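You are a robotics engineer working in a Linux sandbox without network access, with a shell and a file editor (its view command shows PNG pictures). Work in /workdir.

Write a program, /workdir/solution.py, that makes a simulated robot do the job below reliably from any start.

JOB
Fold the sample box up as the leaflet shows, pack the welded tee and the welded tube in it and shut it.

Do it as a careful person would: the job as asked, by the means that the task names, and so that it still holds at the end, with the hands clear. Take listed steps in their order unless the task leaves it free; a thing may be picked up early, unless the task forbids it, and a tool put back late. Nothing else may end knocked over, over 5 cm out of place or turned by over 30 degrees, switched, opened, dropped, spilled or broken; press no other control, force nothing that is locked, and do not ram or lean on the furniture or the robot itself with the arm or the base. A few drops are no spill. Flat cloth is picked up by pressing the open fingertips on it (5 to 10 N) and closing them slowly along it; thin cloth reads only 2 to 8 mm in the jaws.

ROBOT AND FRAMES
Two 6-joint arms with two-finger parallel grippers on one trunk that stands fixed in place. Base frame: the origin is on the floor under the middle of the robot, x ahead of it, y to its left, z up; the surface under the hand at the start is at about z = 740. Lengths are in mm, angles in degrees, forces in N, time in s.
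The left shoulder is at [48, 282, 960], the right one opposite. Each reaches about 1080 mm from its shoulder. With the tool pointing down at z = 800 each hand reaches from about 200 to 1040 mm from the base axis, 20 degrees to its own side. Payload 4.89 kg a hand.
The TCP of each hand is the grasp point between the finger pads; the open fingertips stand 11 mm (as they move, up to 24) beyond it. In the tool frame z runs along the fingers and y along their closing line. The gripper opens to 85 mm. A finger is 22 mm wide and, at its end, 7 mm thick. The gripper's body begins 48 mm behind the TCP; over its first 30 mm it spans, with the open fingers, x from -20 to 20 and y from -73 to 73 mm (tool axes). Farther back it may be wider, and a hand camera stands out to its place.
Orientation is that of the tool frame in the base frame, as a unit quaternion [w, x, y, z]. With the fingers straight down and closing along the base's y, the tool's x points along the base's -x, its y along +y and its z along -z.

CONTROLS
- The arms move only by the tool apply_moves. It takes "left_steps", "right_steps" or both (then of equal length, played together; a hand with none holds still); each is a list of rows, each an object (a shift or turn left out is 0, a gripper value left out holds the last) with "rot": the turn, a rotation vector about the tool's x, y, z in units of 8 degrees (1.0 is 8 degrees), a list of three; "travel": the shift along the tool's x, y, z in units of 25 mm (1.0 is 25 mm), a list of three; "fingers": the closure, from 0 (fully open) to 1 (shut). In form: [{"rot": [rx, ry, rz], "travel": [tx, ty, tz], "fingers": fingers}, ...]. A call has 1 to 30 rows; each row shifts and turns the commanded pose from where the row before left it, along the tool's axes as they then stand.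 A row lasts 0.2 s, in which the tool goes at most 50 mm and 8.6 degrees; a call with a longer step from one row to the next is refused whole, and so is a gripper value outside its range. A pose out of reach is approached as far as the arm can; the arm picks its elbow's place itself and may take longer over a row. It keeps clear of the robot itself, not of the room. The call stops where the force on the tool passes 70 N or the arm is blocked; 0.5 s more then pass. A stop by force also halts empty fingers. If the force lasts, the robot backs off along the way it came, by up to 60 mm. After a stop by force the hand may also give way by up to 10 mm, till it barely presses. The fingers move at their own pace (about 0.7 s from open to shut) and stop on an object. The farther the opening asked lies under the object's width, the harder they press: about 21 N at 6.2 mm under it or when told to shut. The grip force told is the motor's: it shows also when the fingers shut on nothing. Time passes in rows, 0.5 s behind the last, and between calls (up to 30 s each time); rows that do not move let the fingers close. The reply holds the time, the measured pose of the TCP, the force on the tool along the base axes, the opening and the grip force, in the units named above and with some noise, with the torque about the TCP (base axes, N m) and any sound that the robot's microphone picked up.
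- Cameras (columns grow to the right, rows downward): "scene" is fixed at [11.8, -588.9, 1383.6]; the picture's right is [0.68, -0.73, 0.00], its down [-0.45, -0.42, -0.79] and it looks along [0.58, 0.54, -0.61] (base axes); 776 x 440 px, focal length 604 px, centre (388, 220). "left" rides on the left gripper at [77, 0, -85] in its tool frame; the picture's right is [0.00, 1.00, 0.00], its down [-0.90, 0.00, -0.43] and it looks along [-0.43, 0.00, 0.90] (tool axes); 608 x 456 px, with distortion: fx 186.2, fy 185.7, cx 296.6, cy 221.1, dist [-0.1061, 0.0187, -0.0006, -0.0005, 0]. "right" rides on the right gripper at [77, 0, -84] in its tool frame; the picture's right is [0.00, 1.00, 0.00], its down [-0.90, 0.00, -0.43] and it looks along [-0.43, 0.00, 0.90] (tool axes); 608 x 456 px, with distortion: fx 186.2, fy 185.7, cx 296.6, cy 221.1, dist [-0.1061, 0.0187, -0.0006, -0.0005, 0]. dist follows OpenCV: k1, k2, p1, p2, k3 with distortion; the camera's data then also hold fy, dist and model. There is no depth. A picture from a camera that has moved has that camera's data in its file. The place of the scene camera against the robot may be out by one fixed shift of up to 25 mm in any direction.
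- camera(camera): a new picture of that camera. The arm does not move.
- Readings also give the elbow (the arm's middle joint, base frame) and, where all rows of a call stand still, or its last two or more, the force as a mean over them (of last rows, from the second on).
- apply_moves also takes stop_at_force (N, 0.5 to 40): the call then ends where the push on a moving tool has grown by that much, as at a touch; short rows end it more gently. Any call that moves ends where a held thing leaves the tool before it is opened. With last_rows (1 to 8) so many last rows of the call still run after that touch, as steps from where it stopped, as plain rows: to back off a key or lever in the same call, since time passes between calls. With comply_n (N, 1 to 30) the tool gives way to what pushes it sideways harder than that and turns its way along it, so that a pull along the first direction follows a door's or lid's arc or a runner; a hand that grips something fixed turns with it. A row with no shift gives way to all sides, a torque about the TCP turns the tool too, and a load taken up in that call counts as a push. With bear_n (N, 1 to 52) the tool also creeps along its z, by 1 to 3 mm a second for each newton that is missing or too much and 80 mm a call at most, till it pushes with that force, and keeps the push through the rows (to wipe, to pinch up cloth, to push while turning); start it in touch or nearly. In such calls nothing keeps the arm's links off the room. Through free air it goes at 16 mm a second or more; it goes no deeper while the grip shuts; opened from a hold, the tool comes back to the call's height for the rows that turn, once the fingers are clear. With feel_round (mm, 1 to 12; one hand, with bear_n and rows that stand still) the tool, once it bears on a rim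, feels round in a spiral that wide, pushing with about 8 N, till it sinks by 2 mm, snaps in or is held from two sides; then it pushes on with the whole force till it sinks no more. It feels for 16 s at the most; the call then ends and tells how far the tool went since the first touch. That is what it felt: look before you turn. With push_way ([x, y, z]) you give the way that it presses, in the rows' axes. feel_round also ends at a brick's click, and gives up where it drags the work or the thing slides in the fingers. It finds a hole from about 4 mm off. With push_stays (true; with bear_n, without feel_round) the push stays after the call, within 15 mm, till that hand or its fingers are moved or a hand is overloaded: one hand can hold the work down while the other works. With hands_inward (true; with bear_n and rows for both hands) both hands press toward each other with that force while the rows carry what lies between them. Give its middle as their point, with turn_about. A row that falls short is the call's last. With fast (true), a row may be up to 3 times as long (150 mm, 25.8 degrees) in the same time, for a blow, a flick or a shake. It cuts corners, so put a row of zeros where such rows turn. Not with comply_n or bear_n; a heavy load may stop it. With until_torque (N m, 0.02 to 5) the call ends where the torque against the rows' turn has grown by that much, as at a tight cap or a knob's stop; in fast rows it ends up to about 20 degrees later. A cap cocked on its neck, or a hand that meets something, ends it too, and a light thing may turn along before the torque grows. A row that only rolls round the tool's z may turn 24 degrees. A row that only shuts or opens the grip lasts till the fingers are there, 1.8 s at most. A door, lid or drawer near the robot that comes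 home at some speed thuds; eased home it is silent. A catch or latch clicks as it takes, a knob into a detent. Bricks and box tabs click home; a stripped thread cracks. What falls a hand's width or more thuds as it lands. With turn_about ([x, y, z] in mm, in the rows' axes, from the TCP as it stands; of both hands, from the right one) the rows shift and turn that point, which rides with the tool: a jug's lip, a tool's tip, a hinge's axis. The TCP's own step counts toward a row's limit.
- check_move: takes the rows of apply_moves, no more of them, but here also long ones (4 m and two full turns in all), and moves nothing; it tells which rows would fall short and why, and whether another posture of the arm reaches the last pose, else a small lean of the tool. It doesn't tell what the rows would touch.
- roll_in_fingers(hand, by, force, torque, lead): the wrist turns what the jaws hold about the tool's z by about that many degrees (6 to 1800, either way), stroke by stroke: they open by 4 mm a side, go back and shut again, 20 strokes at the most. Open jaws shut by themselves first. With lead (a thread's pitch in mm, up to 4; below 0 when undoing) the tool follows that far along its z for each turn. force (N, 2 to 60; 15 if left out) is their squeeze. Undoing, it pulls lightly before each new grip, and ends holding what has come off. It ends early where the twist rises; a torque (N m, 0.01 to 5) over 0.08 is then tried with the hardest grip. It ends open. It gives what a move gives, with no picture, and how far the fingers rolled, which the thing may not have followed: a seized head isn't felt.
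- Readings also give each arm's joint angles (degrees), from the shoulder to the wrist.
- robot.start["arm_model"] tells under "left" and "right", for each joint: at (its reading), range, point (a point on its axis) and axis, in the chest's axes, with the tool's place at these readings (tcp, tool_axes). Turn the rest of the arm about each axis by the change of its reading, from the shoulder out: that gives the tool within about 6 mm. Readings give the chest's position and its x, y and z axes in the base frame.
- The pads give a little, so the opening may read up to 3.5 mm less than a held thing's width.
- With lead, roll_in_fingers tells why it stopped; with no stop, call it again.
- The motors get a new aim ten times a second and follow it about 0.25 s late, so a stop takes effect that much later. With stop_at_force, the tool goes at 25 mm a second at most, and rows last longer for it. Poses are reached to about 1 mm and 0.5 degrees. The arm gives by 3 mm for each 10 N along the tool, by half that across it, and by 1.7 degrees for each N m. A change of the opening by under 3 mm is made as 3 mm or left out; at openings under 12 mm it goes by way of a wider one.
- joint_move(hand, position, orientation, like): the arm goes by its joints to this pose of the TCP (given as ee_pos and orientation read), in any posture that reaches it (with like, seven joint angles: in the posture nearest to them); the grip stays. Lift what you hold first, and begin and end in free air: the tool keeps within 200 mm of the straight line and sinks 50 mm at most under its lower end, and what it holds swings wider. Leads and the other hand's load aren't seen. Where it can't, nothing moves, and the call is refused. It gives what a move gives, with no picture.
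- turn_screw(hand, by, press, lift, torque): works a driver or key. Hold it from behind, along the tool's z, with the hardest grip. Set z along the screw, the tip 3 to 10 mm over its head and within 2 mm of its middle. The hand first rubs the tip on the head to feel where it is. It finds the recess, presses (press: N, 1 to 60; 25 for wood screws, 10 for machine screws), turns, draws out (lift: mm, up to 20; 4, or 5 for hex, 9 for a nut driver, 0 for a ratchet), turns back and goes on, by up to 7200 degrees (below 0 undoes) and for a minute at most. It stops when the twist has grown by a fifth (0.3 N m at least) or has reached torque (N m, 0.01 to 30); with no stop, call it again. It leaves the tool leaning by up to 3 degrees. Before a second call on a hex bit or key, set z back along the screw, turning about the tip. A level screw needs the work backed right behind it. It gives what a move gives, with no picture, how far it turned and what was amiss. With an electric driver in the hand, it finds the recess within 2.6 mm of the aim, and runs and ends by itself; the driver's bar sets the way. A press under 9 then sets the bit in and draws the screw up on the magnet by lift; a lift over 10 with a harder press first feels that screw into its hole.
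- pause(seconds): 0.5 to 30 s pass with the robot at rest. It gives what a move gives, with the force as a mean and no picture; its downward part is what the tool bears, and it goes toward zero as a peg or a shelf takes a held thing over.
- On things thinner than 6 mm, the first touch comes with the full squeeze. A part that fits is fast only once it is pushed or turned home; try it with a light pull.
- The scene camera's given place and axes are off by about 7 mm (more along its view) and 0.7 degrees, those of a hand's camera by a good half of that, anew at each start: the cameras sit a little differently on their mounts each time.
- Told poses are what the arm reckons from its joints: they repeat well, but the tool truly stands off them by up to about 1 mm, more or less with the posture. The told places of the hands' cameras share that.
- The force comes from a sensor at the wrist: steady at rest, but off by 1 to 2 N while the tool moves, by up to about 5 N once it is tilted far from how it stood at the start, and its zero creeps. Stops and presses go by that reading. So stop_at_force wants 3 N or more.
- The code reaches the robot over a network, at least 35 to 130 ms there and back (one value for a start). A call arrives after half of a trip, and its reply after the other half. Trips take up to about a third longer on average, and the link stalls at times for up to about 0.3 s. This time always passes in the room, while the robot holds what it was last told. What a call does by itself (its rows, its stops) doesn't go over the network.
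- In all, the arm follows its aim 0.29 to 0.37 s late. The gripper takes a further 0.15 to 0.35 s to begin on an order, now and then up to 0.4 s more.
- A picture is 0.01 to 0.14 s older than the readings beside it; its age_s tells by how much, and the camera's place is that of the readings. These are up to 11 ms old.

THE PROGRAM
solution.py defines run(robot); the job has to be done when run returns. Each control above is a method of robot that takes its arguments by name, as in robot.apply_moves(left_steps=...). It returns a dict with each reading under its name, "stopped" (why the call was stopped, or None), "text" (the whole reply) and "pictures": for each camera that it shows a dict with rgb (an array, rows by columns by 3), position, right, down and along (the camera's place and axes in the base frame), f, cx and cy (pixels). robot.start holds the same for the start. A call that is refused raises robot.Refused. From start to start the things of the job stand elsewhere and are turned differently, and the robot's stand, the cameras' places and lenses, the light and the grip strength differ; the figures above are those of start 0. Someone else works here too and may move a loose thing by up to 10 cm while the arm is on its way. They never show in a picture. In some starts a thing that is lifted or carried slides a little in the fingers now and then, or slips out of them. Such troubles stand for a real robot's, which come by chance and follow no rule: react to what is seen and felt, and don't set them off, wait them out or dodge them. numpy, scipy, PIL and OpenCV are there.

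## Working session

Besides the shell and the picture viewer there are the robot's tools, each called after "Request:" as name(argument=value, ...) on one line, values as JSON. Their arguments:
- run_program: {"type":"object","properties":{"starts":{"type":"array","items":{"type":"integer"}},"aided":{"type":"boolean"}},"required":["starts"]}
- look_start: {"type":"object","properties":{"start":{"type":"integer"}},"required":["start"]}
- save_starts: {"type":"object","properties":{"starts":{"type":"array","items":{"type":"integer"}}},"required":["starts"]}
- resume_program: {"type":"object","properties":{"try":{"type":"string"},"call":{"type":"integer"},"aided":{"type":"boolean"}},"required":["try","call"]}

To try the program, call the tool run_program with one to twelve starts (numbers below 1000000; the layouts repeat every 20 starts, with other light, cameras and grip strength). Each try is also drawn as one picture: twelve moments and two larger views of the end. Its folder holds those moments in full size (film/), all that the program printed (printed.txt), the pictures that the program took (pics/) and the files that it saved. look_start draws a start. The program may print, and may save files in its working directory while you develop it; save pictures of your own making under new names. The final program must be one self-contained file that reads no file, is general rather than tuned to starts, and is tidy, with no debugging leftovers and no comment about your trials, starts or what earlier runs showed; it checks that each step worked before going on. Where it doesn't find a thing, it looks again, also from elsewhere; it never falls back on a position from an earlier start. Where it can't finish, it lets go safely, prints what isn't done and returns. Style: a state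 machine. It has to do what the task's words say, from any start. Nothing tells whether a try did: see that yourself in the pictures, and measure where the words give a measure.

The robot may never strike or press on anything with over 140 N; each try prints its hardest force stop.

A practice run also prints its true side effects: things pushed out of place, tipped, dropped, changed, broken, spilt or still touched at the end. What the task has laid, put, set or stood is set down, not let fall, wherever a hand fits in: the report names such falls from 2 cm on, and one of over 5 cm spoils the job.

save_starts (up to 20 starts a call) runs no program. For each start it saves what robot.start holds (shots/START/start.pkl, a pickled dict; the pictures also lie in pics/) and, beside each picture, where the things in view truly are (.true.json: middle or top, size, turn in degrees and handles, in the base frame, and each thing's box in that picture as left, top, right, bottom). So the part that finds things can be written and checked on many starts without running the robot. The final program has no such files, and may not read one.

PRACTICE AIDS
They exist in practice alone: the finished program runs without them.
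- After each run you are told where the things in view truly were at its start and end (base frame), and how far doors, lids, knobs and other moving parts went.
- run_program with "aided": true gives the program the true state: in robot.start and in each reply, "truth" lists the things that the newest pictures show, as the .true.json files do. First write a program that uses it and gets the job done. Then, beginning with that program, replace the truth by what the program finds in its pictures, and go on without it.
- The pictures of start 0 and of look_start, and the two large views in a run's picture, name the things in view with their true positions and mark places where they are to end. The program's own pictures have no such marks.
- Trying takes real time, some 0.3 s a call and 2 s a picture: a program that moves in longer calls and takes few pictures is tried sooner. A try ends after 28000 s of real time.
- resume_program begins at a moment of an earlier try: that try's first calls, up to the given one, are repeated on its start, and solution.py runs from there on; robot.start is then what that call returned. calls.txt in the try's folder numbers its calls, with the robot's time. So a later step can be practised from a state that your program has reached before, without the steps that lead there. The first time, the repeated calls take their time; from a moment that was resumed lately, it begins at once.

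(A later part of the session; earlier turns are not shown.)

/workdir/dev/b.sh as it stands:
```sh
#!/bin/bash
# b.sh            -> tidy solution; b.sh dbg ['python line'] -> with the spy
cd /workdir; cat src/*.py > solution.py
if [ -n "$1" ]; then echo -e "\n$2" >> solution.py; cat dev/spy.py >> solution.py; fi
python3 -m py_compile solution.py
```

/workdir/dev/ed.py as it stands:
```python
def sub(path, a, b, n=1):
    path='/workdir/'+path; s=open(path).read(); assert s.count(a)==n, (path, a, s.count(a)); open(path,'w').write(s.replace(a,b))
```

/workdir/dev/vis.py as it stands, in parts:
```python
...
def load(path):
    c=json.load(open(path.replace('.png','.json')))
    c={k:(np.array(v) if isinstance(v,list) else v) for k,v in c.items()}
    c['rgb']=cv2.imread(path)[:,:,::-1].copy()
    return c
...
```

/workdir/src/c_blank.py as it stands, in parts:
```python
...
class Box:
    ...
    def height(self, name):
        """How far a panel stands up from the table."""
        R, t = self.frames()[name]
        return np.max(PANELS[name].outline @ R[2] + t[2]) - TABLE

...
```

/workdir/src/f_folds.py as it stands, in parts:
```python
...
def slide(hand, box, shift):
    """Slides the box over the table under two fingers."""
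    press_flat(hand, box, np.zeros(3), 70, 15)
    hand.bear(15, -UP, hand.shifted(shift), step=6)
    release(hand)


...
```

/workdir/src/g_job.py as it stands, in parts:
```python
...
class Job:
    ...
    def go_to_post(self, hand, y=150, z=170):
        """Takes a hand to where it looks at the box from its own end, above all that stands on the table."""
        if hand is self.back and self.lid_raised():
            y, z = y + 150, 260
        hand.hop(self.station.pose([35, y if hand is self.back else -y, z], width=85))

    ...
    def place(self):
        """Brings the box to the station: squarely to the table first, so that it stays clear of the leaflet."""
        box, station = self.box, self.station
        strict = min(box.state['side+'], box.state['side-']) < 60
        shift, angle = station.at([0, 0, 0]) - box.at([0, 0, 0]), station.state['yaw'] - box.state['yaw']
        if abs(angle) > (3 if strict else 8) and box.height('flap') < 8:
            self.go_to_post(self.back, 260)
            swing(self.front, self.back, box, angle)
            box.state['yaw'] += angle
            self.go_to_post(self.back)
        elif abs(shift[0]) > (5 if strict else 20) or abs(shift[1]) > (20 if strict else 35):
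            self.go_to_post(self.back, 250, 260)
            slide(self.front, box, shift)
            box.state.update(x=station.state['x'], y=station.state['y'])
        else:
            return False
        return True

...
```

```bash
cd /workdir; cat dev/spy.py; ls runs/048_start33 | head -40; cat runs/048_start33/brief.txt | cut -c1-220
```

```text
# ---------------------------------------------------------------- development aids
import sys, os, time, pickle, json, traceback
LOG = open('log.txt', 'w'); BRIEF = open('brief.txt', 'w')
def log(*a):
    print(*a, file=LOG); LOG.flush()
def brief(*a):
    log(*a); print(*a, file=BRIEF); BRIEF.flush()
MINE = {'left side': 'side-', 'right side': 'side+', 'front wall': 'front', 'back wall': 'back', 'wall top': 'top', 'inner wall': 'inner', 'lid': 'lid', 'lid flap': 'flap',
        'left lid wing': 'wing-', 'right lid wing': 'wing+', 'left front ear': 'front ear-', 'right front ear': 'front ear+', 'left back ear': 'back ear-', 'right back ear': 'back ear+'}
def short(n): return n.replace('front ear', 'fe').replace('back ear', 'be')
class D:
    n = int(os.environ.get('N0', 0)); T = {}; shown = {}; job = None; looks = []; t = 0; last = {}; qs = []
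def fmt(v): return ' '.join('%.0f' % x for x in v)
def true_state():
    if 'sample box' not in D.T: return {}
    t = D.T['sample box']; flip = abs(t['yaw']) > 90
    s = {'x': t['centre'][0], 'y': t['centre'][1], 'yaw': wrap(t['yaw'], 180)}
    for n, m in MINE.items():
        if n in D.T: s[m.translate(str.maketrans('+-', '-+')) if flip else m] = D.T[n]['now']
    return s
def truth_line(r):
    T = {t['name'].replace('sample box ', ''): t for t in r.get('truth') or []}
    D.T.update(T); out = []
    for n, v in true_state().items():
        if n in PANELS and abs(v - D.shown.get(n, 0)) > 1.5: out.append('%s=%.0f' % (short(n), v)); D.shown[n] = v
    for n in ('sample box', 'welded tee', 'welded tube'):
        if n in T:
            t = T[n]; v = '%s@%d,%d,%d/%d/%d' % ({'sample box': ''}.get(n, n[7:]), *t['centre'], t['yaw'], t['tilt'])
            if D.shown.get(n) != v: out.append(v); D.shown[n] = v
    return ' '.join(out)
class Spy:
    def __init__(self, robot):
        self._r = robot; self.start = robot.start; self.Refused = robot.Refused
        brief('start', truth_line(robot.start))
    def __getattr__(self, name):
        f = getattr(self._r, name)
        def call(**kw):
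            r = f(**kw); D.n += 1; s = truth_line(r)
            if name == 'apply_moves':
                D.t = r['t']
                extra = [l[:70] for l in r['text'].split('\n') if not l.startswith(('left', 'right', 't:', 'chest', 'hardest', 'stops so'))]
                h = 'left' if 'left_steps' in kw else 'right'; o = 'left' if h == 'right' else 'right'
                p = np.array(r[h + '_ee_pos']); R = Rotation.from_quat(np.roll(r[h + '_orientation'], -1)).as_matrix()
                p = p + R @ [0, 0, finger_reach(r[h + '_gripper_width'])]
                F, G = np.array(r[h + '_wrist_force']), np.array(r[o + '_wrist_force'])
                if D.job and D.job.box:
                    b = D.job.box; p = b.local(p); F = F @ b.axes(); G = G @ b.axes()
                who = [x.name for x in traceback.extract_stack()[:-1] if x.filename == traceback.extract_stack()[-1].filename and x.name not in ('play', 'move', 'run', 'wrapped', 'tidy_run')][-2:]
                odd = [e for e in extra if 'stop_at_force' not in kw and 'bear_n' not in kw and 'held' not in e or 'heard' in e or 'held' in e and 'release' not in who or 'reach' in e] or np.linalg.norm(F) > 55
                (brief if odd else log)('#%d %.0fs %s %s tip %s F %s w%.0f oF %s | %s %s' % (D.n, r['t'], '.'.join(who), h[0], fmt(p), fmt(F), r[h + '_gripper_width'], fmt(G), s, extra or ''))
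            elif name == 'camera':
                for p in r['pictures'].values(): p['n'] = D.n; p['name'] = kw['camera']
                if s: log('#%d cam %s | %s' % (D.n, kw['camera'], s))
            else:
                log('#%d %s | %s' % (D.n, name, s))
            return r
        return call
def spy_on(cls, name, before=None, after=None):
    f = getattr(cls, name)
    def wrapped(self, *a, **k):
        c = before(self, *a) if before else None
        r = f(self, *a, **k)
        if after: after(self, r, c, *a)
        return r
    setattr(cls, name, wrapped)
def after_refine(box, q, c, *a): D.q = q; D.qs.append(q)
def after_measure(box, ok, before, views, creases, *a):
    T = true_state(); s = box.state
    D.looks.append(dict(pics=[(v.picture['n'], (v.picture['name'], list(v.picture['position']), v.picture['age_s']), v.mount.copy()) for v in views], before=before, after=dict(s), truth=T, creases=creases, ok=ok, side=box.lid_side, held=bool(D.job.holder)))
    pickle.dump(D.looks, open('looks.pkl', 'wb'))
    err = ' '.join('%s%+.1f' % (k, s[k] - T[k]) for k in ('x', 'y', 'yaw') if T)
    ang = ' '.join('%s=%.0f%s' % (short(k), s[k], '(%.0f)' % T[k] if k in T else '') for k in PANELS
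                   if k in creases or 'ear' not in k and abs(s[k] - T.get(k, s[k])) > 7)
    brief('#%d %.0fs look %s q%.2f%s %s,%s/%.1f %s %s' % (D.n, D.t, ''.join('F' if v.picture['name'] == D.job.front.name else 'B' for v in views), max(D.qs), '' if ok else ' FAIL', round(s['x']), round(s['y']), s['yaw'], err, ang))
def before_measure(box, *a):
    D.qs = []; return dict(box.state)
def after_part(job, p, c, hand, name, *a):
    t = D.T.get('welded ' + name)
    brief('#%d part %s m%.2f %s%s' % (D.n, name, p.match, fmt(p.state.values()), ' err ' + fmt([p.state['x'] - t['centre'][0], p.state['y'] - t['centre'][1], wrap(p.state['yaw'] - t['yaw'], 180)]) if t else ''))
def before_state(name):
    def f(job):
        D.job = job; brief('== %s #%d %.0fs' % (name, D.n, D.t))
        keep = {k: v for k, v in job.__dict__.items() if k in ('box', 'station', 'parts', 'unsure')}
        plain = lambda v: {k: plain(x) for k, x in v.items()} if isinstance(v, dict) else ('obj', type(v).__name__, v.__dict__) if hasattr(v, '__dict__') else v
        pickle.dump(dict(state=name, keep=plain(keep), holder=job.holder and job.holder.name, hands={h.name: (h.p, h.R, h.mount) for h in (job.left, job.right)}), open('at_%d.pkl' % D.n, 'wb'))
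        D.visits = getattr(D, 'visits', []) + [name]
        if name in globals().get('STOP', ()) or D.visits.count(name) > globals().get('LIMIT', 9): raise SystemExit
    return f
def restore(job, path):
    d = pickle.load(open(path, 'rb')); D.n = int(path.split('_')[-1][:-4])
    def back(v):
        if isinstance(v, dict): return {k: back(x) for k, x in v.items()}
        if isinstance(v, tuple) and v[0] == 'obj':
            o = globals()[v[1]].__new__(globals()[v[1]]); o.__dict__.update(v[2]); return o
        return v
    job.__dict__.update(back(d['keep']))
    for h in (job.left, job.right): h.p, h.R, h.mount = d['hands'][h.name]
    job.front, job.back = (job.left, job.right)[::-job.box.lid_side]; job.holder = d['holder'] and getattr(job, d['holder'])
    return d['state']
spy_on(Box, 'refine', None, after_refine)
spy_on(Box, 'measure', before_measure, after_measure)
spy_on(Job, 'find_part', None, after_part)
for _n in ('survey', 'clear', 'sides', 'back_ears', 'front_ears', 'front_wall', 'inner_wall', 'back_wall', 'wings', 'flap', 'pack', 'shut', 'check'):
    if hasattr(Job, _n): spy_on(Job, _n, before_state(_n))
spy_on(Job, 'survey', None, lambda job, *a: brief('station', fmt([job.station.state[k] for k in ('x', 'y')]), '%.1f' % job.station.state['yaw'], 'q%.2f' % D.q, job.left.mount.round(1), job.right.mount.round(1)))
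_init = Trouble.__init__
def _noted(self, *a):
    _init(self, *a); brief('#%d TROUBLE %s' % (D.n, a[0]))
Trouble.__init__ = _noted
if globals().get('RESUME'):
    Job.survey = lambda job: restore(job, RESUME)
tidy_run = run
def run(robot):
    try:
        tidy_run(Spy(robot))
    except SystemExit:
        pass
    except Exception:
        brief(traceback.format_exc()[-500:] if not isinstance(sys.exc_info()[1], Trouble) else 'gave up')
    brief('end #%d %.0fs' % (D.n, D.t), ' '.join('%s=%.0f' % (short(k), v) for k, v in true_state().items()))
at_0.pkl
at_113.pkl
at_177.pkl
at_203.pkl
at_229.pkl
at_251.pkl
at_275.pkl
at_30.pkl
at_314.pkl
at_379.pkl
at_399.pkl
at_427.pkl
at_452.pkl
brief.txt
calls.txt
film
film.png
log.txt
looks.pkl
pics
printed.txt
solution.py
start @442,-124,741/21/0 tee@348,-379,750/144/0 tube@345,311,750/-29/0
== survey #0 0s
station 416 -30 0.0 q0.99 [-2.3  3.9 -2.   0.   0.2  0.2] [-1.2  1.7  0.3  0.1  0.1  0.2]
== clear #30 44s
#32 52s look F q0.98 443,-124/21.3 x+0.8 y+0.2 yaw+0.3 
#38 part tube m0.98 345 313 150 err 0 2 -1
#50 part tube m0.97 550 -381 182 err 0 1 2
#52 100s look F q1.00 443,-124/21.3 x+0.6 y-0.2 yaw+0.3 
#69 132s look F q0.98 475,-122/5.1 x+0.3 y+0.5 yaw+0.1 
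#84 157s look F q0.98 482,-122/1.5 x+0.3 y-0.2 yaw+0.5 
#94 176s look F q0.99 432,-73/-0.8 x+0.7 y-0.2 yaw+0.2 
#98 185s slide.bear r tip -6 21 4 F 0 0 2 w70 oF 0 -1 -1 | @427,-61,741/-1/0 ['stopped in row 6 (right hand): the held thing left the tool; the comma']
#104 193s look F q1.00 422,-50/-1.4 x+0.6 y-0.1 yaw-0.4 
#113 208s look F q0.99 419,-41/-1.5 x-0.0 y+0.1 yaw+0.5 
== sides #113 208s
#114 208s look F q0.99 419,-41/-1.5 x-0.0 y+0.1 yaw+0.5 
#119 222s look B q0.99 418,-39/-1.5 x-0.9 y+1.7 yaw+0.5 
#130 250s look B q1.00 421,-40/-2.0 x-0.9 y+2.0 yaw+0.0 side-=22(22)
#138 289s look B q0.97 421,-40/-1.9 x-0.8 y+1.8 yaw+0.1 side-=95(94) fe-=-37(-37) be-=-36(-37)
#143 298s look F q0.94 422,-41/-2.0 x+0.5 y-0.5 yaw-0.0 side-=95(94) fe-=-37(-37) be-=-36(-37)
#153 318s look F q0.96 419,-36/-2.1 x+0.4 y+0.0 yaw-0.1 side-=95(94) fe-=-36(-37) be-=-37(-37)
#158 332s look B q0.97 418,-34/-2.0 x-0.8 y+1.6 yaw+0.0 side-=94(94) fe-=-38(-37) be-=-36(-37)
#169 360s look B q0.97 418,-35/-1.7 x-0.1 y+1.9 yaw+0.3 side+=28(26)
#177 398s look B q0.97 418,-35/-1.7 x-0.8 y+1.9 yaw+0.3 side+=95(94) fe+=-38(-38) be+=-38(-38)
== back_ears #177 398s
#182 408s look F q0.93 419,-37/-1.8 x+0.2 y+0.3 yaw+0.2 side+=96(94) fe+=-39(-38) be+=-38(-38)
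#186 419s look B q0.97 418,-35/-1.7 x-0.9 y+1.9 yaw+0.3 side+=95(94) fe+=-38(-38) be+=-38(-38)
#194 445s look B q0.96 418,-35/-1.7 x-0.8 y+1.6 yaw+0.3 side+=88(86) be+=84(82)
#203 471s look B q0.97 418,-35/-1.7 x-0.8 y+1.7 yaw+0.3 side-=87(86) be-=84(82)
== front_ears #203 471s
#208 480s look F q0.88 419,-37/-1.7 x+0.4 y+0.0 yaw+0.3 side-=88(86) be-=82(82)
#209 480s look B q0.97 418,-35/-1.7 x-0.8 y+1.7 yaw+0.3 side-=87(86) be-=82(82)
#213 492s look F q0.93 419,-37/-1.7 x+0.2 y-0.0 yaw+0.3 side-=88(86) be-=84(82)
#221 518s look F q0.90 419,-37/-1.8 x+0.4 y+0.4 yaw+0.2 side+=88(87) fe+=85(82)
#229 544s look F q0.91 420,-36/-1.9 x-0.2 y-0.5 yaw+0.1 side-=89(87) fe-=83(82)
== front_wall #229 544s
#239 567s look F q0.90 420,-35/-1.9 x+0.4 y-0.3 yaw+0.1 top=18(15) inner=5(5)
#251 597s look F q0.81 421,-35/-1.9 x-0.1 y+0.8 yaw+0.1 front=49(49) top=16(16) inner=4(2)
== inner_wall #251 597s
#269 653s seat_front.bear r tip -1 -76 52 F -5 1 19 w0 oF -2 -1 38 | top=90 inner=89 ['heard: click, click']
#275 670s look F q0.86 420,-35/-2.4 x-1.5 y+0.6 yaw-0.4 front=91(89) top=88(90) inner=92(89)
== back_wall #275 670s
#280 680s look F q0.85 421,-35/-2.3 x-0.4 y+0.6 yaw-0.3 
#284 691s look B q0.85 421,-34/-1.9 x-0.2 y+1.6 yaw+0.1 
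#295 720s look B q0.82 421,-36/-1.9 x-0.6 y+1.0 yaw+0.1 lid=7(6) flap=9(10)
#314 788s look FB q0.78 422,-36/-2.3 x-0.9 y+0.6 yaw-0.3 back=47(48) lid=37(36) flap=6(9)
== wings #314 788s
#316 788s look FB q0.79 423,-37/-2.2 x-0.5 y+0.5 yaw-0.2 back=47(48) lid=37(36) flap=6(9)
#333 841s bend_wing.squeeze_wing l tip -80 118 142 F -1 -1 -2 w29 oF -3 2 40 | lid=37 wing-=124 ['stopped in row 4 (left hand): the held thing left the tool; the comman']
#347 877s look FB q0.68 424,-38/-2.5 x-0.4 y+0.3 yaw-0.5 back=45(46) lid=37(36) flap=1(4) wing-=104(103)
#349 877s look FB q0.67 424,-38/-2.5 x-0.4 y+0.1 yaw-0.5 back=45(46) lid=38(36) flap=1(4)
#366 928s bend_wing.squeeze_wing l tip 80 120 141 F 3 -1 -1 w28 oF -3 1 39 | lid=35 wing+=125 ['stopped in row 4 (left hand): the held thing left the tool; the comman']
#379 963s look FB q0.81 424,-38/-2.4 x-1.2 y+0.2 yaw-0.4 back=44(45) lid=35(35) flap=5(4) wing+=100(103)
== flap #379 963s
#381 963s look FB q0.79 424,-38/-2.4 x-0.9 y+0.2 yaw-0.4 back=44(45) lid=35(35) flap=4(4)
#399 1011s look FB q0.80 424,-38/-2.4 x-0.7 y+1.0 yaw-0.4 back=40(41) lid=32(32) flap=59(53)
== pack #399 1011s
#401 1011s look FB q0.82 424,-38/-2.4 x-0.7 y+1.1 yaw-0.4 back=41(41) lid=32(32) flap=58(53)
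#403 part tee m1.00 347 -378 144 err -1 1 -0
#416 1046s look FB q0.82 424,-38/-2.4 x-0.7 y+1.1 yaw-0.4 back=41(41) lid=32(32) flap=48(53)
#418 part tube m0.98 549 -382 180 err 0 0 0
#422 1058s pack.pick r tip 138 -339 31 F 0 -1 -2 w0 oF 0 -1 -1 | tube@549,-381,750/-1/0 ['stopped in row 4 (right hand): the held thing left the tool; the comma']
#422 TROUBLE the right hand was stopped (stopped in row 4 (right hand): the held thing left the tool; the commanded pose is now the measured one)
== pack #427 1066s
#430 1070s look FB q0.82 424,-38/-2.4 x-0.8 y+0.9 yaw-0.4 back=40(41) lid=32(32) flap=55(53)
#432 part tee m0.99 428 -10 178 err 2 0 0
#435 1076s look FB q0.80 425,-38/-2.4 x-0.5 y+1.0 yaw-0.4 back=40(41) lid=32(32) flap=60(53)
#437 part tube m0.97 548 -380 180 err -0 2 1
#448 1106s look FB q0.81 424,-38/-2.3 x-0.6 y+1.0 yaw-0.3 back=40(41) lid=32(32) flap=61(53)
#450 part tube m0.98 426 -62 178 err 2 1 1
#452 part tee m0.99 428 -10 177 err 2 0 -1
== shut #452 1112s
#455 1114s look FB q0.82 424,-38/-2.4 x-0.7 y+1.0 yaw-0.4 back=40(41) lid=32(32) flap=59(53)
#462 1136s fold.shut_lid r tip -0 -71 62 F -0 -0 -1 w68 oF -0 -0 -1 |  ['stopped in row 5 (right hand): the held thing left the tool; the comma']
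#468 1153s fold.shut_lid r tip -0 -85 54 F -1 0 -1 w0 oF -0 0 1 | flap=92 @425,-39,741/-2/0 tube@424,-63,753/-3/0 ['stopped in row 4 (left hand): the held thing left the tool; the comman']
#479 1181s look FB q0.84 425,-39/-2.2 x+0.3 y+1.4 yaw-0.2 back=89(88) lid=88(94) flap=88(86)
end #479 1181s x=425 y=-40 yaw=-2 side-=90 side+=90 front=89 back=88 top=90 inner=89 lid=94 flap=86 wing-=102 wing+=102 fe-=90 fe+=90 be-=89 be+=89
```

View /workdir/runs/048_start33/film.png

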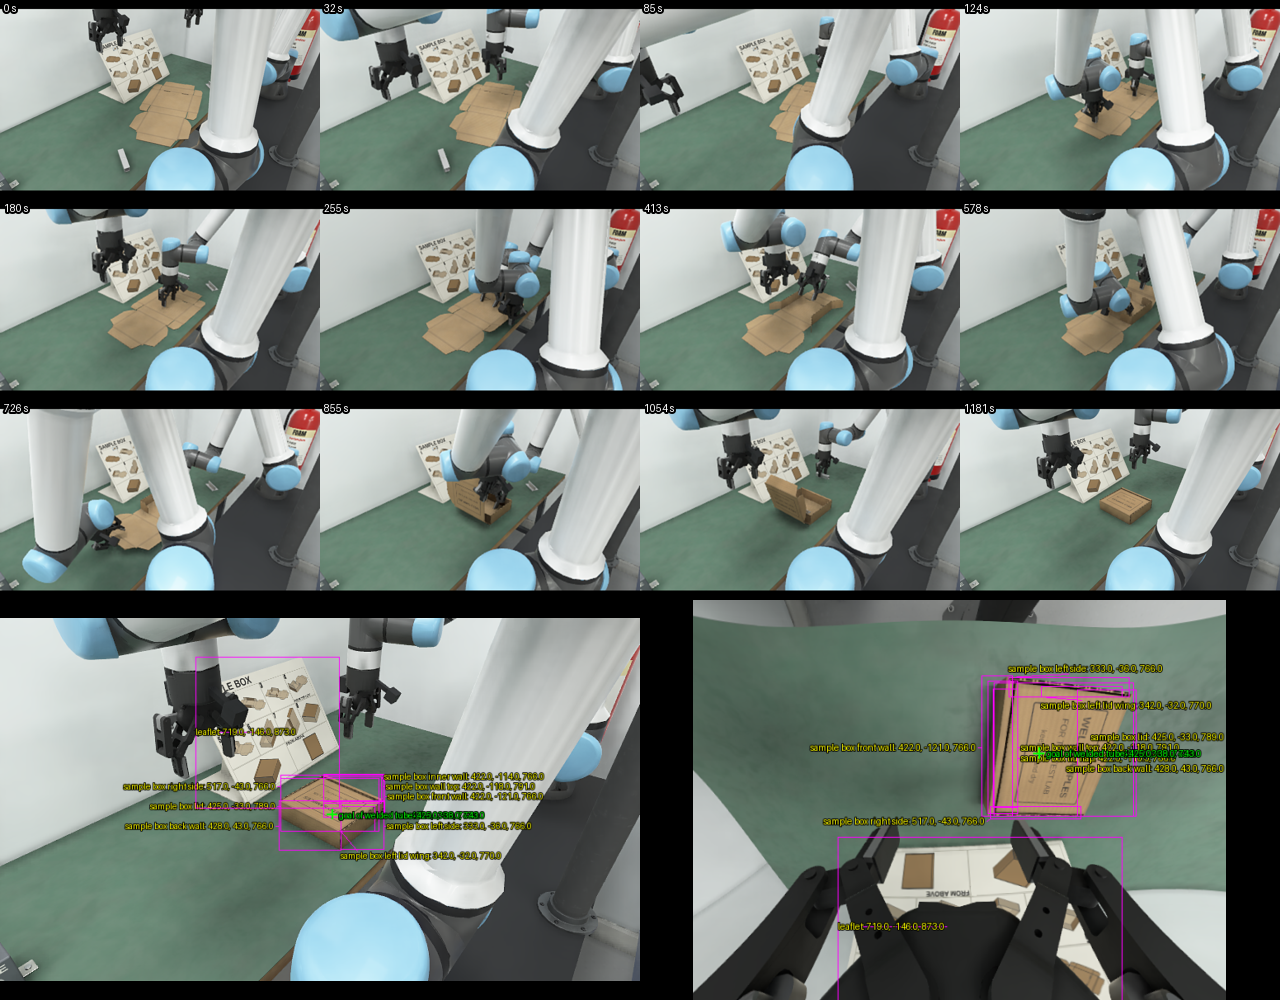

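```bash
cd /workdir; sed -n 30,135p runs/048_start33/log.txt | cut -c1-170
```

```text
#40 69s pick.touch r tip 68 441 10 F 0 -0 -0 w56 oF -0 -1 -0 |  
#41 72s pick.grip r tip 68 441 5 F 0 -0 -0 w20 oF 0 -1 -0 | tube@345,312,750/-30/0 
#42 73s park_a_part.pick r tip 68 441 32 F 0 0 -1 w20 oF 0 -1 -0 | tube@345,312,776/-30/0 
#43 79s park_a_part.carry r tip 41 128 32 F -1 -0 -0 w20 oF 0 -1 -0 | tube@434,10,777/0/0 
#44 85s park_a_part.carry r tip 6 -280 33 F 1 -0 -1 w20 oF 0 -1 -0 | tube@549,-382,778/0/0 
#45 88s carry.touch r tip 6 -279 6 F 0 -0 0 w20 oF 0 -1 -1 | tube@549,-382,750/0/0 ['stopped in row 12 (right hand): the force on the tool changed by as mu']
#46 90s carry.grip r tip 6 -279 7 F -0 -0 0 w34 oF 0 -1 -0 |  
#47 92s carry.fly r tip 5 -280 117 F -0 -0 -1 w34 oF -0 -0 -0 |  
#48 94s hop.fly r tip -78 -224 260 F 0 -0 -0 w85 oF -0 0 -0 |  
#49 96s hop.fly r tip -54 -257 130 F -0 -1 0 w85 oF -1 0 -0 |  
#50 part tube m0.97 550 -381 182 err 0 1 2
#51 100s hop.fly r tip -12 -56 170 F 0 -1 -0 w85 oF -1 -0 -0 |  
#52 100s look F q1.00 443,-124/21.3 x+0.6 y-0.2 yaw+0.3 
#53 104s hop.fly l tip 136 328 170 F -0 0 -0 w85 oF 1 -1 -1 |  
#54 105s hop.fly l tip 137 327 170 F -0 1 0 w85 oF 1 -1 -0 |  
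#55 108s press_flat.fly r tip 0 -41 16 F 1 -1 0 w0 oF 0 0 -0 |  
#56 109s press_flat.touch r tip 0 -41 3 F -0 -1 1 w0 oF 0 0 -1 |  ['stopped in row 4 (right hand): the force on the tool changed by as muc']
#57 111s press_flat.bear r tip 0 -41 3 F -1 -1 6 w0 oF 0 0 -1 |  
#58 113s press_flat.fly l tip 0 261 16 F -0 -0 0 w0 oF -1 -0 6 |  
#59 114s press_flat.fly l tip 0 260 14 F 1 1 -0 w0 oF -2 -1 6 |  
#60 116s press_flat.touch l tip -0 260 2 F -0 -0 1 w0 oF -1 -1 5 |  ['stopped in row 4 (left hand): the force on the tool changed by as much']
#61 117s press_flat.bear l tip -0 260 2 F -3 4 23 w0 oF -1 -0 5 |  
#62 123s swing.bear l tip 106 239 2 F -11 2 24 w0 oF 1 -1 5 | @475,-122,741/5/0 
#63 124s swing.release l tip 108 240 13 F 1 0 -0 w0 oF -0 -1 6 |  
#64 126s release.fly l tip 108 240 103 F 0 0 0 w0 oF -0 -1 6 |  
#65 127s swing.release r tip 0 -41 21 F 0 -0 -0 w0 oF 0 -0 0 |  
#66 129s release.fly r tip -0 -40 112 F 0 -0 -1 w0 oF 0 0 0 |  
#67 130s hop.fly l tip 9 244 170 F 0 -1 0 w85 oF 1 0 -1 |  
#68 132s hop.fly r tip 10 -55 170 F -0 -0 -0 w85 oF 0 -1 0 |  
#69 132s look F q0.98 475,-122/5.1 x+0.3 y+0.5 yaw+0.1 
#70 136s hop.fly l tip 8 352 170 F -0 -0 -0 w85 oF 0 0 0 |  
#71 137s press_flat.fly r tip -1 -40 15 F 0 -1 -1 w0 oF 1 0 -1 |  
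#72 139s press_flat.touch r tip -0 -40 3 F 0 -0 1 w0 oF 1 -0 -1 |  ['stopped in row 4 (right hand): the force on the tool changed by as muc']
#73 140s press_flat.bear r tip -1 -40 3 F -1 -0 6 w0 oF 1 -0 -0 |  
#74 142s press_flat.fly l tip -0 259 15 F 0 -2 -0 w0 oF -1 -1 6 |  
#75 144s press_flat.touch l tip 0 259 2 F 1 -0 1 w0 oF -1 -1 5 |  ['stopped in row 4 (left hand): the force on the tool changed by as much']
#76 146s press_flat.bear l tip 0 259 2 F -5 2 24 w0 oF -0 -1 5 |  
#77 148s swing.bear l tip 24 258 2 F -13 3 26 w0 oF 2 0 5 | @482,-122,741/1/0 
#78 149s swing.release l tip 27 258 12 F 0 -0 -1 w0 oF 0 -1 6 |  
#79 151s release.fly l tip 27 258 102 F -0 -0 -0 w0 oF 1 -0 6 |  
#80 152s swing.release r tip -0 -40 21 F 0 0 -1 w0 oF -0 0 -0 |  
#81 154s release.fly r tip -0 -39 111 F 0 -0 -1 w0 oF 0 -0 -1 |  
#82 155s hop.fly l tip -23 242 170 F 1 -0 -1 w85 oF 1 -1 -1 |  
#83 157s hop.fly r tip -24 -58 171 F 2 0 -0 w85 oF 1 -1 -0 |  
#84 157s look F q0.98 482,-122/1.5 x+0.3 y-0.2 yaw+0.5 
#85 160s hop.fly l tip -22 343 260 F 0 -1 0 w85 oF 2 0 0 |  
#86 162s press_flat.fly r tip -0 -0 16 F -1 -1 0 w70 oF -1 -1 -0 |  
#87 164s press_flat.touch r tip 0 -0 4 F 1 -1 1 w70 oF -0 -1 0 |  ['stopped in row 4 (right hand): the force on the tool changed by as muc']
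#88 165s press_flat.bear r tip -0 0 3 F -3 -1 14 w73 oF -0 -1 0 |  
#89 170s slide.bear r tip -62 92 3 F 5 -4 14 w72 oF -0 -0 -1 | @432,-74,741/-1/0 
#90 171s slide.release r tip -65 93 8 F -0 -1 -0 w69 oF -0 -0 -1 | @431,-73,742/-1/0 ['stopped in row 3 (right hand): the held thing left the tool; the comma']
#91 172s slide.release r tip -62 92 22 F 0 -1 -0 w69 oF 0 -1 -1 |  
#92 174s release.fly r tip -63 92 112 F -0 -1 -1 w69 oF -0 1 -1 |  
#93 176s hop.fly r tip 31 -151 170 F -0 -0 0 w85 oF -0 0 -1 |  
#94 176s look F q0.99 432,-73/-0.8 x+0.7 y-0.2 yaw+0.2 
#95 180s press_flat.fly r tip -0 1 15 F -0 -1 0 w70 oF -0 -0 -1 |  
#96 181s press_flat.touch r tip 0 1 4 F 0 -1 2 w70 oF -0 -0 -0 | @431,-73,741/-1/0 ['stopped in row 4 (right hand): the force on the tool changed by as muc']
#97 183s press_flat.bear r tip 0 1 4 F -5 -1 14 w72 oF -0 -0 -1 |  
#98 185s slide.bear r tip -6 21 4 F 0 0 2 w70 oF 0 -1 -1 | @427,-61,741/-1/0 ['stopped in row 6 (right hand): the held thing left the tool; the comma']
#99 187s slide.bear r tip -13 42 3 F 2 -6 18 w74 oF 1 -1 -0 | @422,-50,741/-1/0 
#100 188s slide.release r tip -16 43 13 F 0 -1 -0 w70 oF 1 -1 -0 | @421,-50,741/-1/0 ['stopped in row 4 (right hand): the held thing left the tool; the comma']
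#101 189s slide.release r tip -14 42 22 F 1 -0 -1 w70 oF 1 -1 -1 |  
#102 191s release.fly r tip -14 42 112 F 0 -0 -2 w70 oF 1 -1 -0 |  
#103 193s hop.fly r tip 37 -150 170 F 0 -0 -1 w85 oF 1 -1 -0 |  
#104 193s look F q1.00 422,-50/-1.4 x+0.6 y-0.1 yaw-0.4 
#105 197s press_flat.fly r tip -0 0 15 F 1 -1 0 w70 oF 1 -1 -0 |  
#106 198s press_flat.touch r tip -0 0 4 F 0 0 2 w70 oF 1 -1 0 |  ['stopped in row 4 (right hand): the force on the tool changed by as muc']
#107 200s press_flat.bear r tip -0 0 4 F -2 -1 14 w72 oF 1 -1 0 |  
#108 202s slide.bear r tip -4 19 3 F 2 -6 14 w73 oF 1 -1 0 | @419,-41,741/-2/0 
#109 203s slide.release r tip -5 20 14 F 0 -0 -1 w70 oF 1 -1 0 | @419,-41,742/-2/0 ['stopped in row 4 (right hand): the held thing left the tool; the comma']
#110 204s slide.release r tip -5 19 22 F 0 -0 -1 w70 oF 1 -1 0 |  
#111 206s release.fly r tip -4 19 113 F 0 -0 -0 w70 oF 1 -1 0 |  
#112 208s hop.fly r tip 39 -149 170 F 0 0 0 w85 oF 1 -1 -0 |  
#113 208s look F q0.99 419,-41/-1.5 x-0.0 y+0.1 yaw+0.5 
== sides #113 208s
#114 208s look F q0.99 419,-41/-1.5 x-0.0 y+0.1 yaw+0.5 
#115 212s hop.fly l tip 28 161 171 F 0 -0 -0 w85 oF 0 0 0 |  
#116 216s hold.fly r tip 14 -25 70 F 0 1 -0 w68 oF 0 -0 -0 |  
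#117 220s hold.touch r tip 14 -26 9 F 0 1 0 w68 oF -0 -1 -0 | @419,-41,741/-2/0 ['stopped in row 14 (right hand): the force on the tool changed by as mu']
#118 222s hold.bear r tip 14 -25 8 F -5 4 35 w74 oF -0 -0 -0 |  
#119 222s look B q0.99 418,-39/-1.5 x-0.9 y+1.7 yaw+0.5 
#120 227s scoop.fly l tip -153 10 8 F 1 -1 0 w0 oF -6 6 40 |  
#121 229s scoop.touch l tip -153 10 -1 F 1 -0 0 w0 oF -5 5 39 |  ['stopped in row 9 (left hand): the force on the tool changed by as much']
#122 231s fold.scoop l tip -146 10 -1 F -1 1 2 w0 oF -5 5 39 |  
#123 232s scoop.bear l tip -144 10 -1 F -15 1 5 w0 oF -4 4 38 |  
#124 237s scoop.bear l tip -130 11 31 F -10 1 3 w0 oF 0 3 40 | side-=41 @421,-41,741/-2/0 
#125 pause | side-=46 @422,-42,741/-2/0
#126 243s fold.scoop l tip -150 10 31 F 1 0 -1 w0 oF -0 3 40 | side-=22 
#127 245s scoop.fly l tip -150 10 111 F -0 -0 -1 w0 oF -1 3 40 |  
#128 249s hop.fly l tip 30 159 168 F 0 -1 -1 w85 oF -1 3 40 |  
#129 250s hop.fly l tip 29 160 171 F 1 -0 -1 w85 oF -1 3 40 |  
#130 250s look B q1.00 421,-40/-2.0 x-0.9 y+2.0 yaw+0.0 side-=22(22)
#131 255s bend_side.fly l tip -154 20 1 F 1 -0 -0 w0 oF -1 3 39 |  
#132 261s fold.bend_side l tip -74 20 35 F -3 -0 0 w0 oF -1 3 40 | side-=126 
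#133 263s fold.bend_side l tip -61 20 21 F -7 2 17 w0 oF -0 2 39 | side-=150 fe-=-38 be-=-37 
#134 pause | side-=157 fe-=-65 be-=-65
#135 283s fold.bend_side l tip -107 20 57 F 1 -0 0 w0 oF -0 2 39 | side-=94 fe-=-37 be-=-37 
#136 284s bend_side.fly l tip -116 20 111 F -0 0 -1 w0 oF 0 2 39 |  
#137 289s hop.fly l tip 25 161 171 F 1 -0 -1 w85 oF -0 3 39 |  
#138 289s look B q0.97 421,-40/-1.9 x-0.8 y+1.8 yaw+0.1 side-=95(94) fe-=-37(-37) be-=-36(-37)
#139 291s unpin.release r tip 12 -27 11 F -0 -0 -1 w67 oF 0 0 -1 | @421,-41,742/-2/0 ['stopped in row 4 (right hand): the held thing left the tool; the comma']
#140 293s unpin.release r tip 11 -25 26 F 0 1 -2 w67 oF 0 0 -1 |  
#141 294s release.fly r tip 11 -25 116 F 0 0 -1 w67 oF -0 0 -0 |  
#142 298s hop.fly r tip 35 -139 171 F 1 1 -0 w85 oF -0 0 -0 |  
#143 298s look F q0.94 422,-41/-2.0 x+0.5 y-0.5 yaw-0.0 side-=95(94) fe-=-37(-37) be-=-36(-37)
#144 302s hop.fly l tip 20 262 260 F 0 -1 -0 w85 oF 1 1 -1 |  
```

```bash
cd /workdir; ls shots | head -30 | tr '\n' ' '; ls shots/0 shots/0/pics; python3 - <<'E'
import json,glob,numpy as np
for s in range(20):
    T={}
    for f in glob.glob(f'shots/{s}/**/*.true.json',recursive=True):
        d=json.load(open(f))
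        d=d if isinstance(d,list) else d.get('things',d)
        for t in d: T[t['name']]=t
    b=T['sample box']; l=T.get('leaflet')
    out=f"{s:2d} box {b['centre'][0]:.0f},{b['centre'][1]:.0f}/{b['yaw']:.0f}"
    if l: out+=f" leaf {l['centre'][0]:.0f},{l['centre'][1]:.0f}/{l['yaw']:.0f} rel {b['centre'][0]-(l['centre'][0]-300):.0f}"
    for n in ('welded tee','welded tube'):
        if n in T: out+=f" {n[7:]} {T[n]['centre'][0]:.0f},{T[n]['centre'][1]:.0f}/{T[n]['yaw']:.0f}"
    print(out)
print(l)
E
```

```text
0 1 10 11 12 13 14 15 16 17 18 19 2 3 4 5 6 7 8 9 shots/0:
pics
start.pkl

shots/0/pics:
000_left.json
000_left.png
000_left.true.json
000_right.json
000_right.png
000_right.true.json
000_scene.json
000_scene.png
000_scene.true.json
 0 box 448,-33/-20 leaf 754,-13/-89 rel -6 tee 546,-344/-30 tube 487,327/-147
 1 box 491,70/0 leaf 762,90/-91 rel 29 tee 471,-298/55 tube 393,436/-96
 2 box 408,65/5 leaf 720,46/-92 rel -12 tee 607,-299/-19 tube 490,498/15
 3 box 468,-41/17 leaf 727,2/-89 rel 41 tee 327,-296/152 tube 574,280/84
 4 box 600,-7/16 tee 682,-359/163 tube 712,364/-1
 5 box 491,-98/26 leaf 822,-89/-90 rel -31 tee 602,-387/39 tube 509,312/152
 6 box 478,-122/3 leaf 758,-122/-90 rel 20 tee 616,-494/-148 tube 467,309/88
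 7 box 576,-132/7 tee 535,-410/77 tube 510,354/-9
 8 box 575,-95/-12 leaf 872,-38/-88 rel 3 tee 610,-363/-33 tube 590,336/25
 9 box 527,-54/-15 leaf 818,-102/-86 rel 9 tee 608,-318/-58 tube 560,356/169
10 box 431,-48/10 leaf 753,26/-96 rel -22 tee 561,-343/-175 tube 441,414/70
11 box 557,40/-13 tee 535,-240/-29 tube 792,351/-170
12 box 526,20/-11 leaf 816,38/-93 rel 10 tee 722,-265/-47 tube 486,440/-65
13 box 442,-124/21 leaf 716,-145/-87 rel 26 tee 348,-379/144 tube 345,311/-29
14 box 598,-42/161 leaf 880,-72/-91 rel 18 tee 597,-433/0 tube 607,269/127
15 box 520,-108/24 leaf 824,-70/-91 rel -4 tee 597,-391/9 tube 564,232/-28
16 box 426,16/9 leaf 711,12/-86 rel 15 tee 423,-209/172 tube 478,397/-27
17 box 468,-58/-13 tee 469,-381/-105 tube 552,345/-148
18 box 394,18/17 leaf 707,61/-88 rel -13 tee 628,-315/-76 tube 455,382/-95
19 box 428,109/22 leaf 710,145/-91 rel 18 tee 576,-271/50 tube 515,446/-58
{'name': 'leaflet', 'centre': [710.0, 145.0, 873.0], 'size': [420.0, 193.0, 265.0], 'yaw': -91.0, 'tilt': 0, 'foot_top_z': [740.0, 1005.0], 'box': [-95, 204, 257, 394]}
```

```bash
cd /workdir; cat dev/ed.py; PYTHONPATH=dev python3 - <<'E'
from ed import sub
sub('src/g_job.py','''        """Brings the box to the station: squarely to the table first, so that it stays clear of the leaflet."""''',
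'''        """Moves the box toward the station, keeping it clear of the leaflet; tells whether it had to be moved."""''')
sub('src/g_job.py','''        if abs(angle) > (3 if strict else 8) and box.height('flap') < 8:
''','''        askew = abs(angle) > (3 if strict else 8) and box.height('flap') < 8
        if askew and shift[0] > -12:
''')
sub('src/g_job.py','''        elif abs(shift[0]) > (5 if strict else 20) or abs(shift[1]) > (20 if strict else 35):
            self.go_to_post(self.back, 250, 260)
            slide(self.front, box, shift)
            box.state.update(x=station.state['x'], y=station.state['y'])
''','''        elif askew or abs(shift[0]) > (5 if strict else 20) or abs(shift[1]) > (20 if strict else 35):
            shift *= X if askew else 1
            self.go_to_post(self.back, 250, 260)
            slide(self.front, box, shift)
            box.state.update(x=box.state['x'] + shift[0], y=box.state['y'] + shift[1])
''')
E
dev/b.sh dbg "LIMIT=3"
```

```text
def sub(path, a, b, n=1):
    path='/workdir/'+path; s=open(path).read(); assert s.count(a)==n, (path, a, s.count(a)); open(path,'w').write(s.replace(a,b))
```

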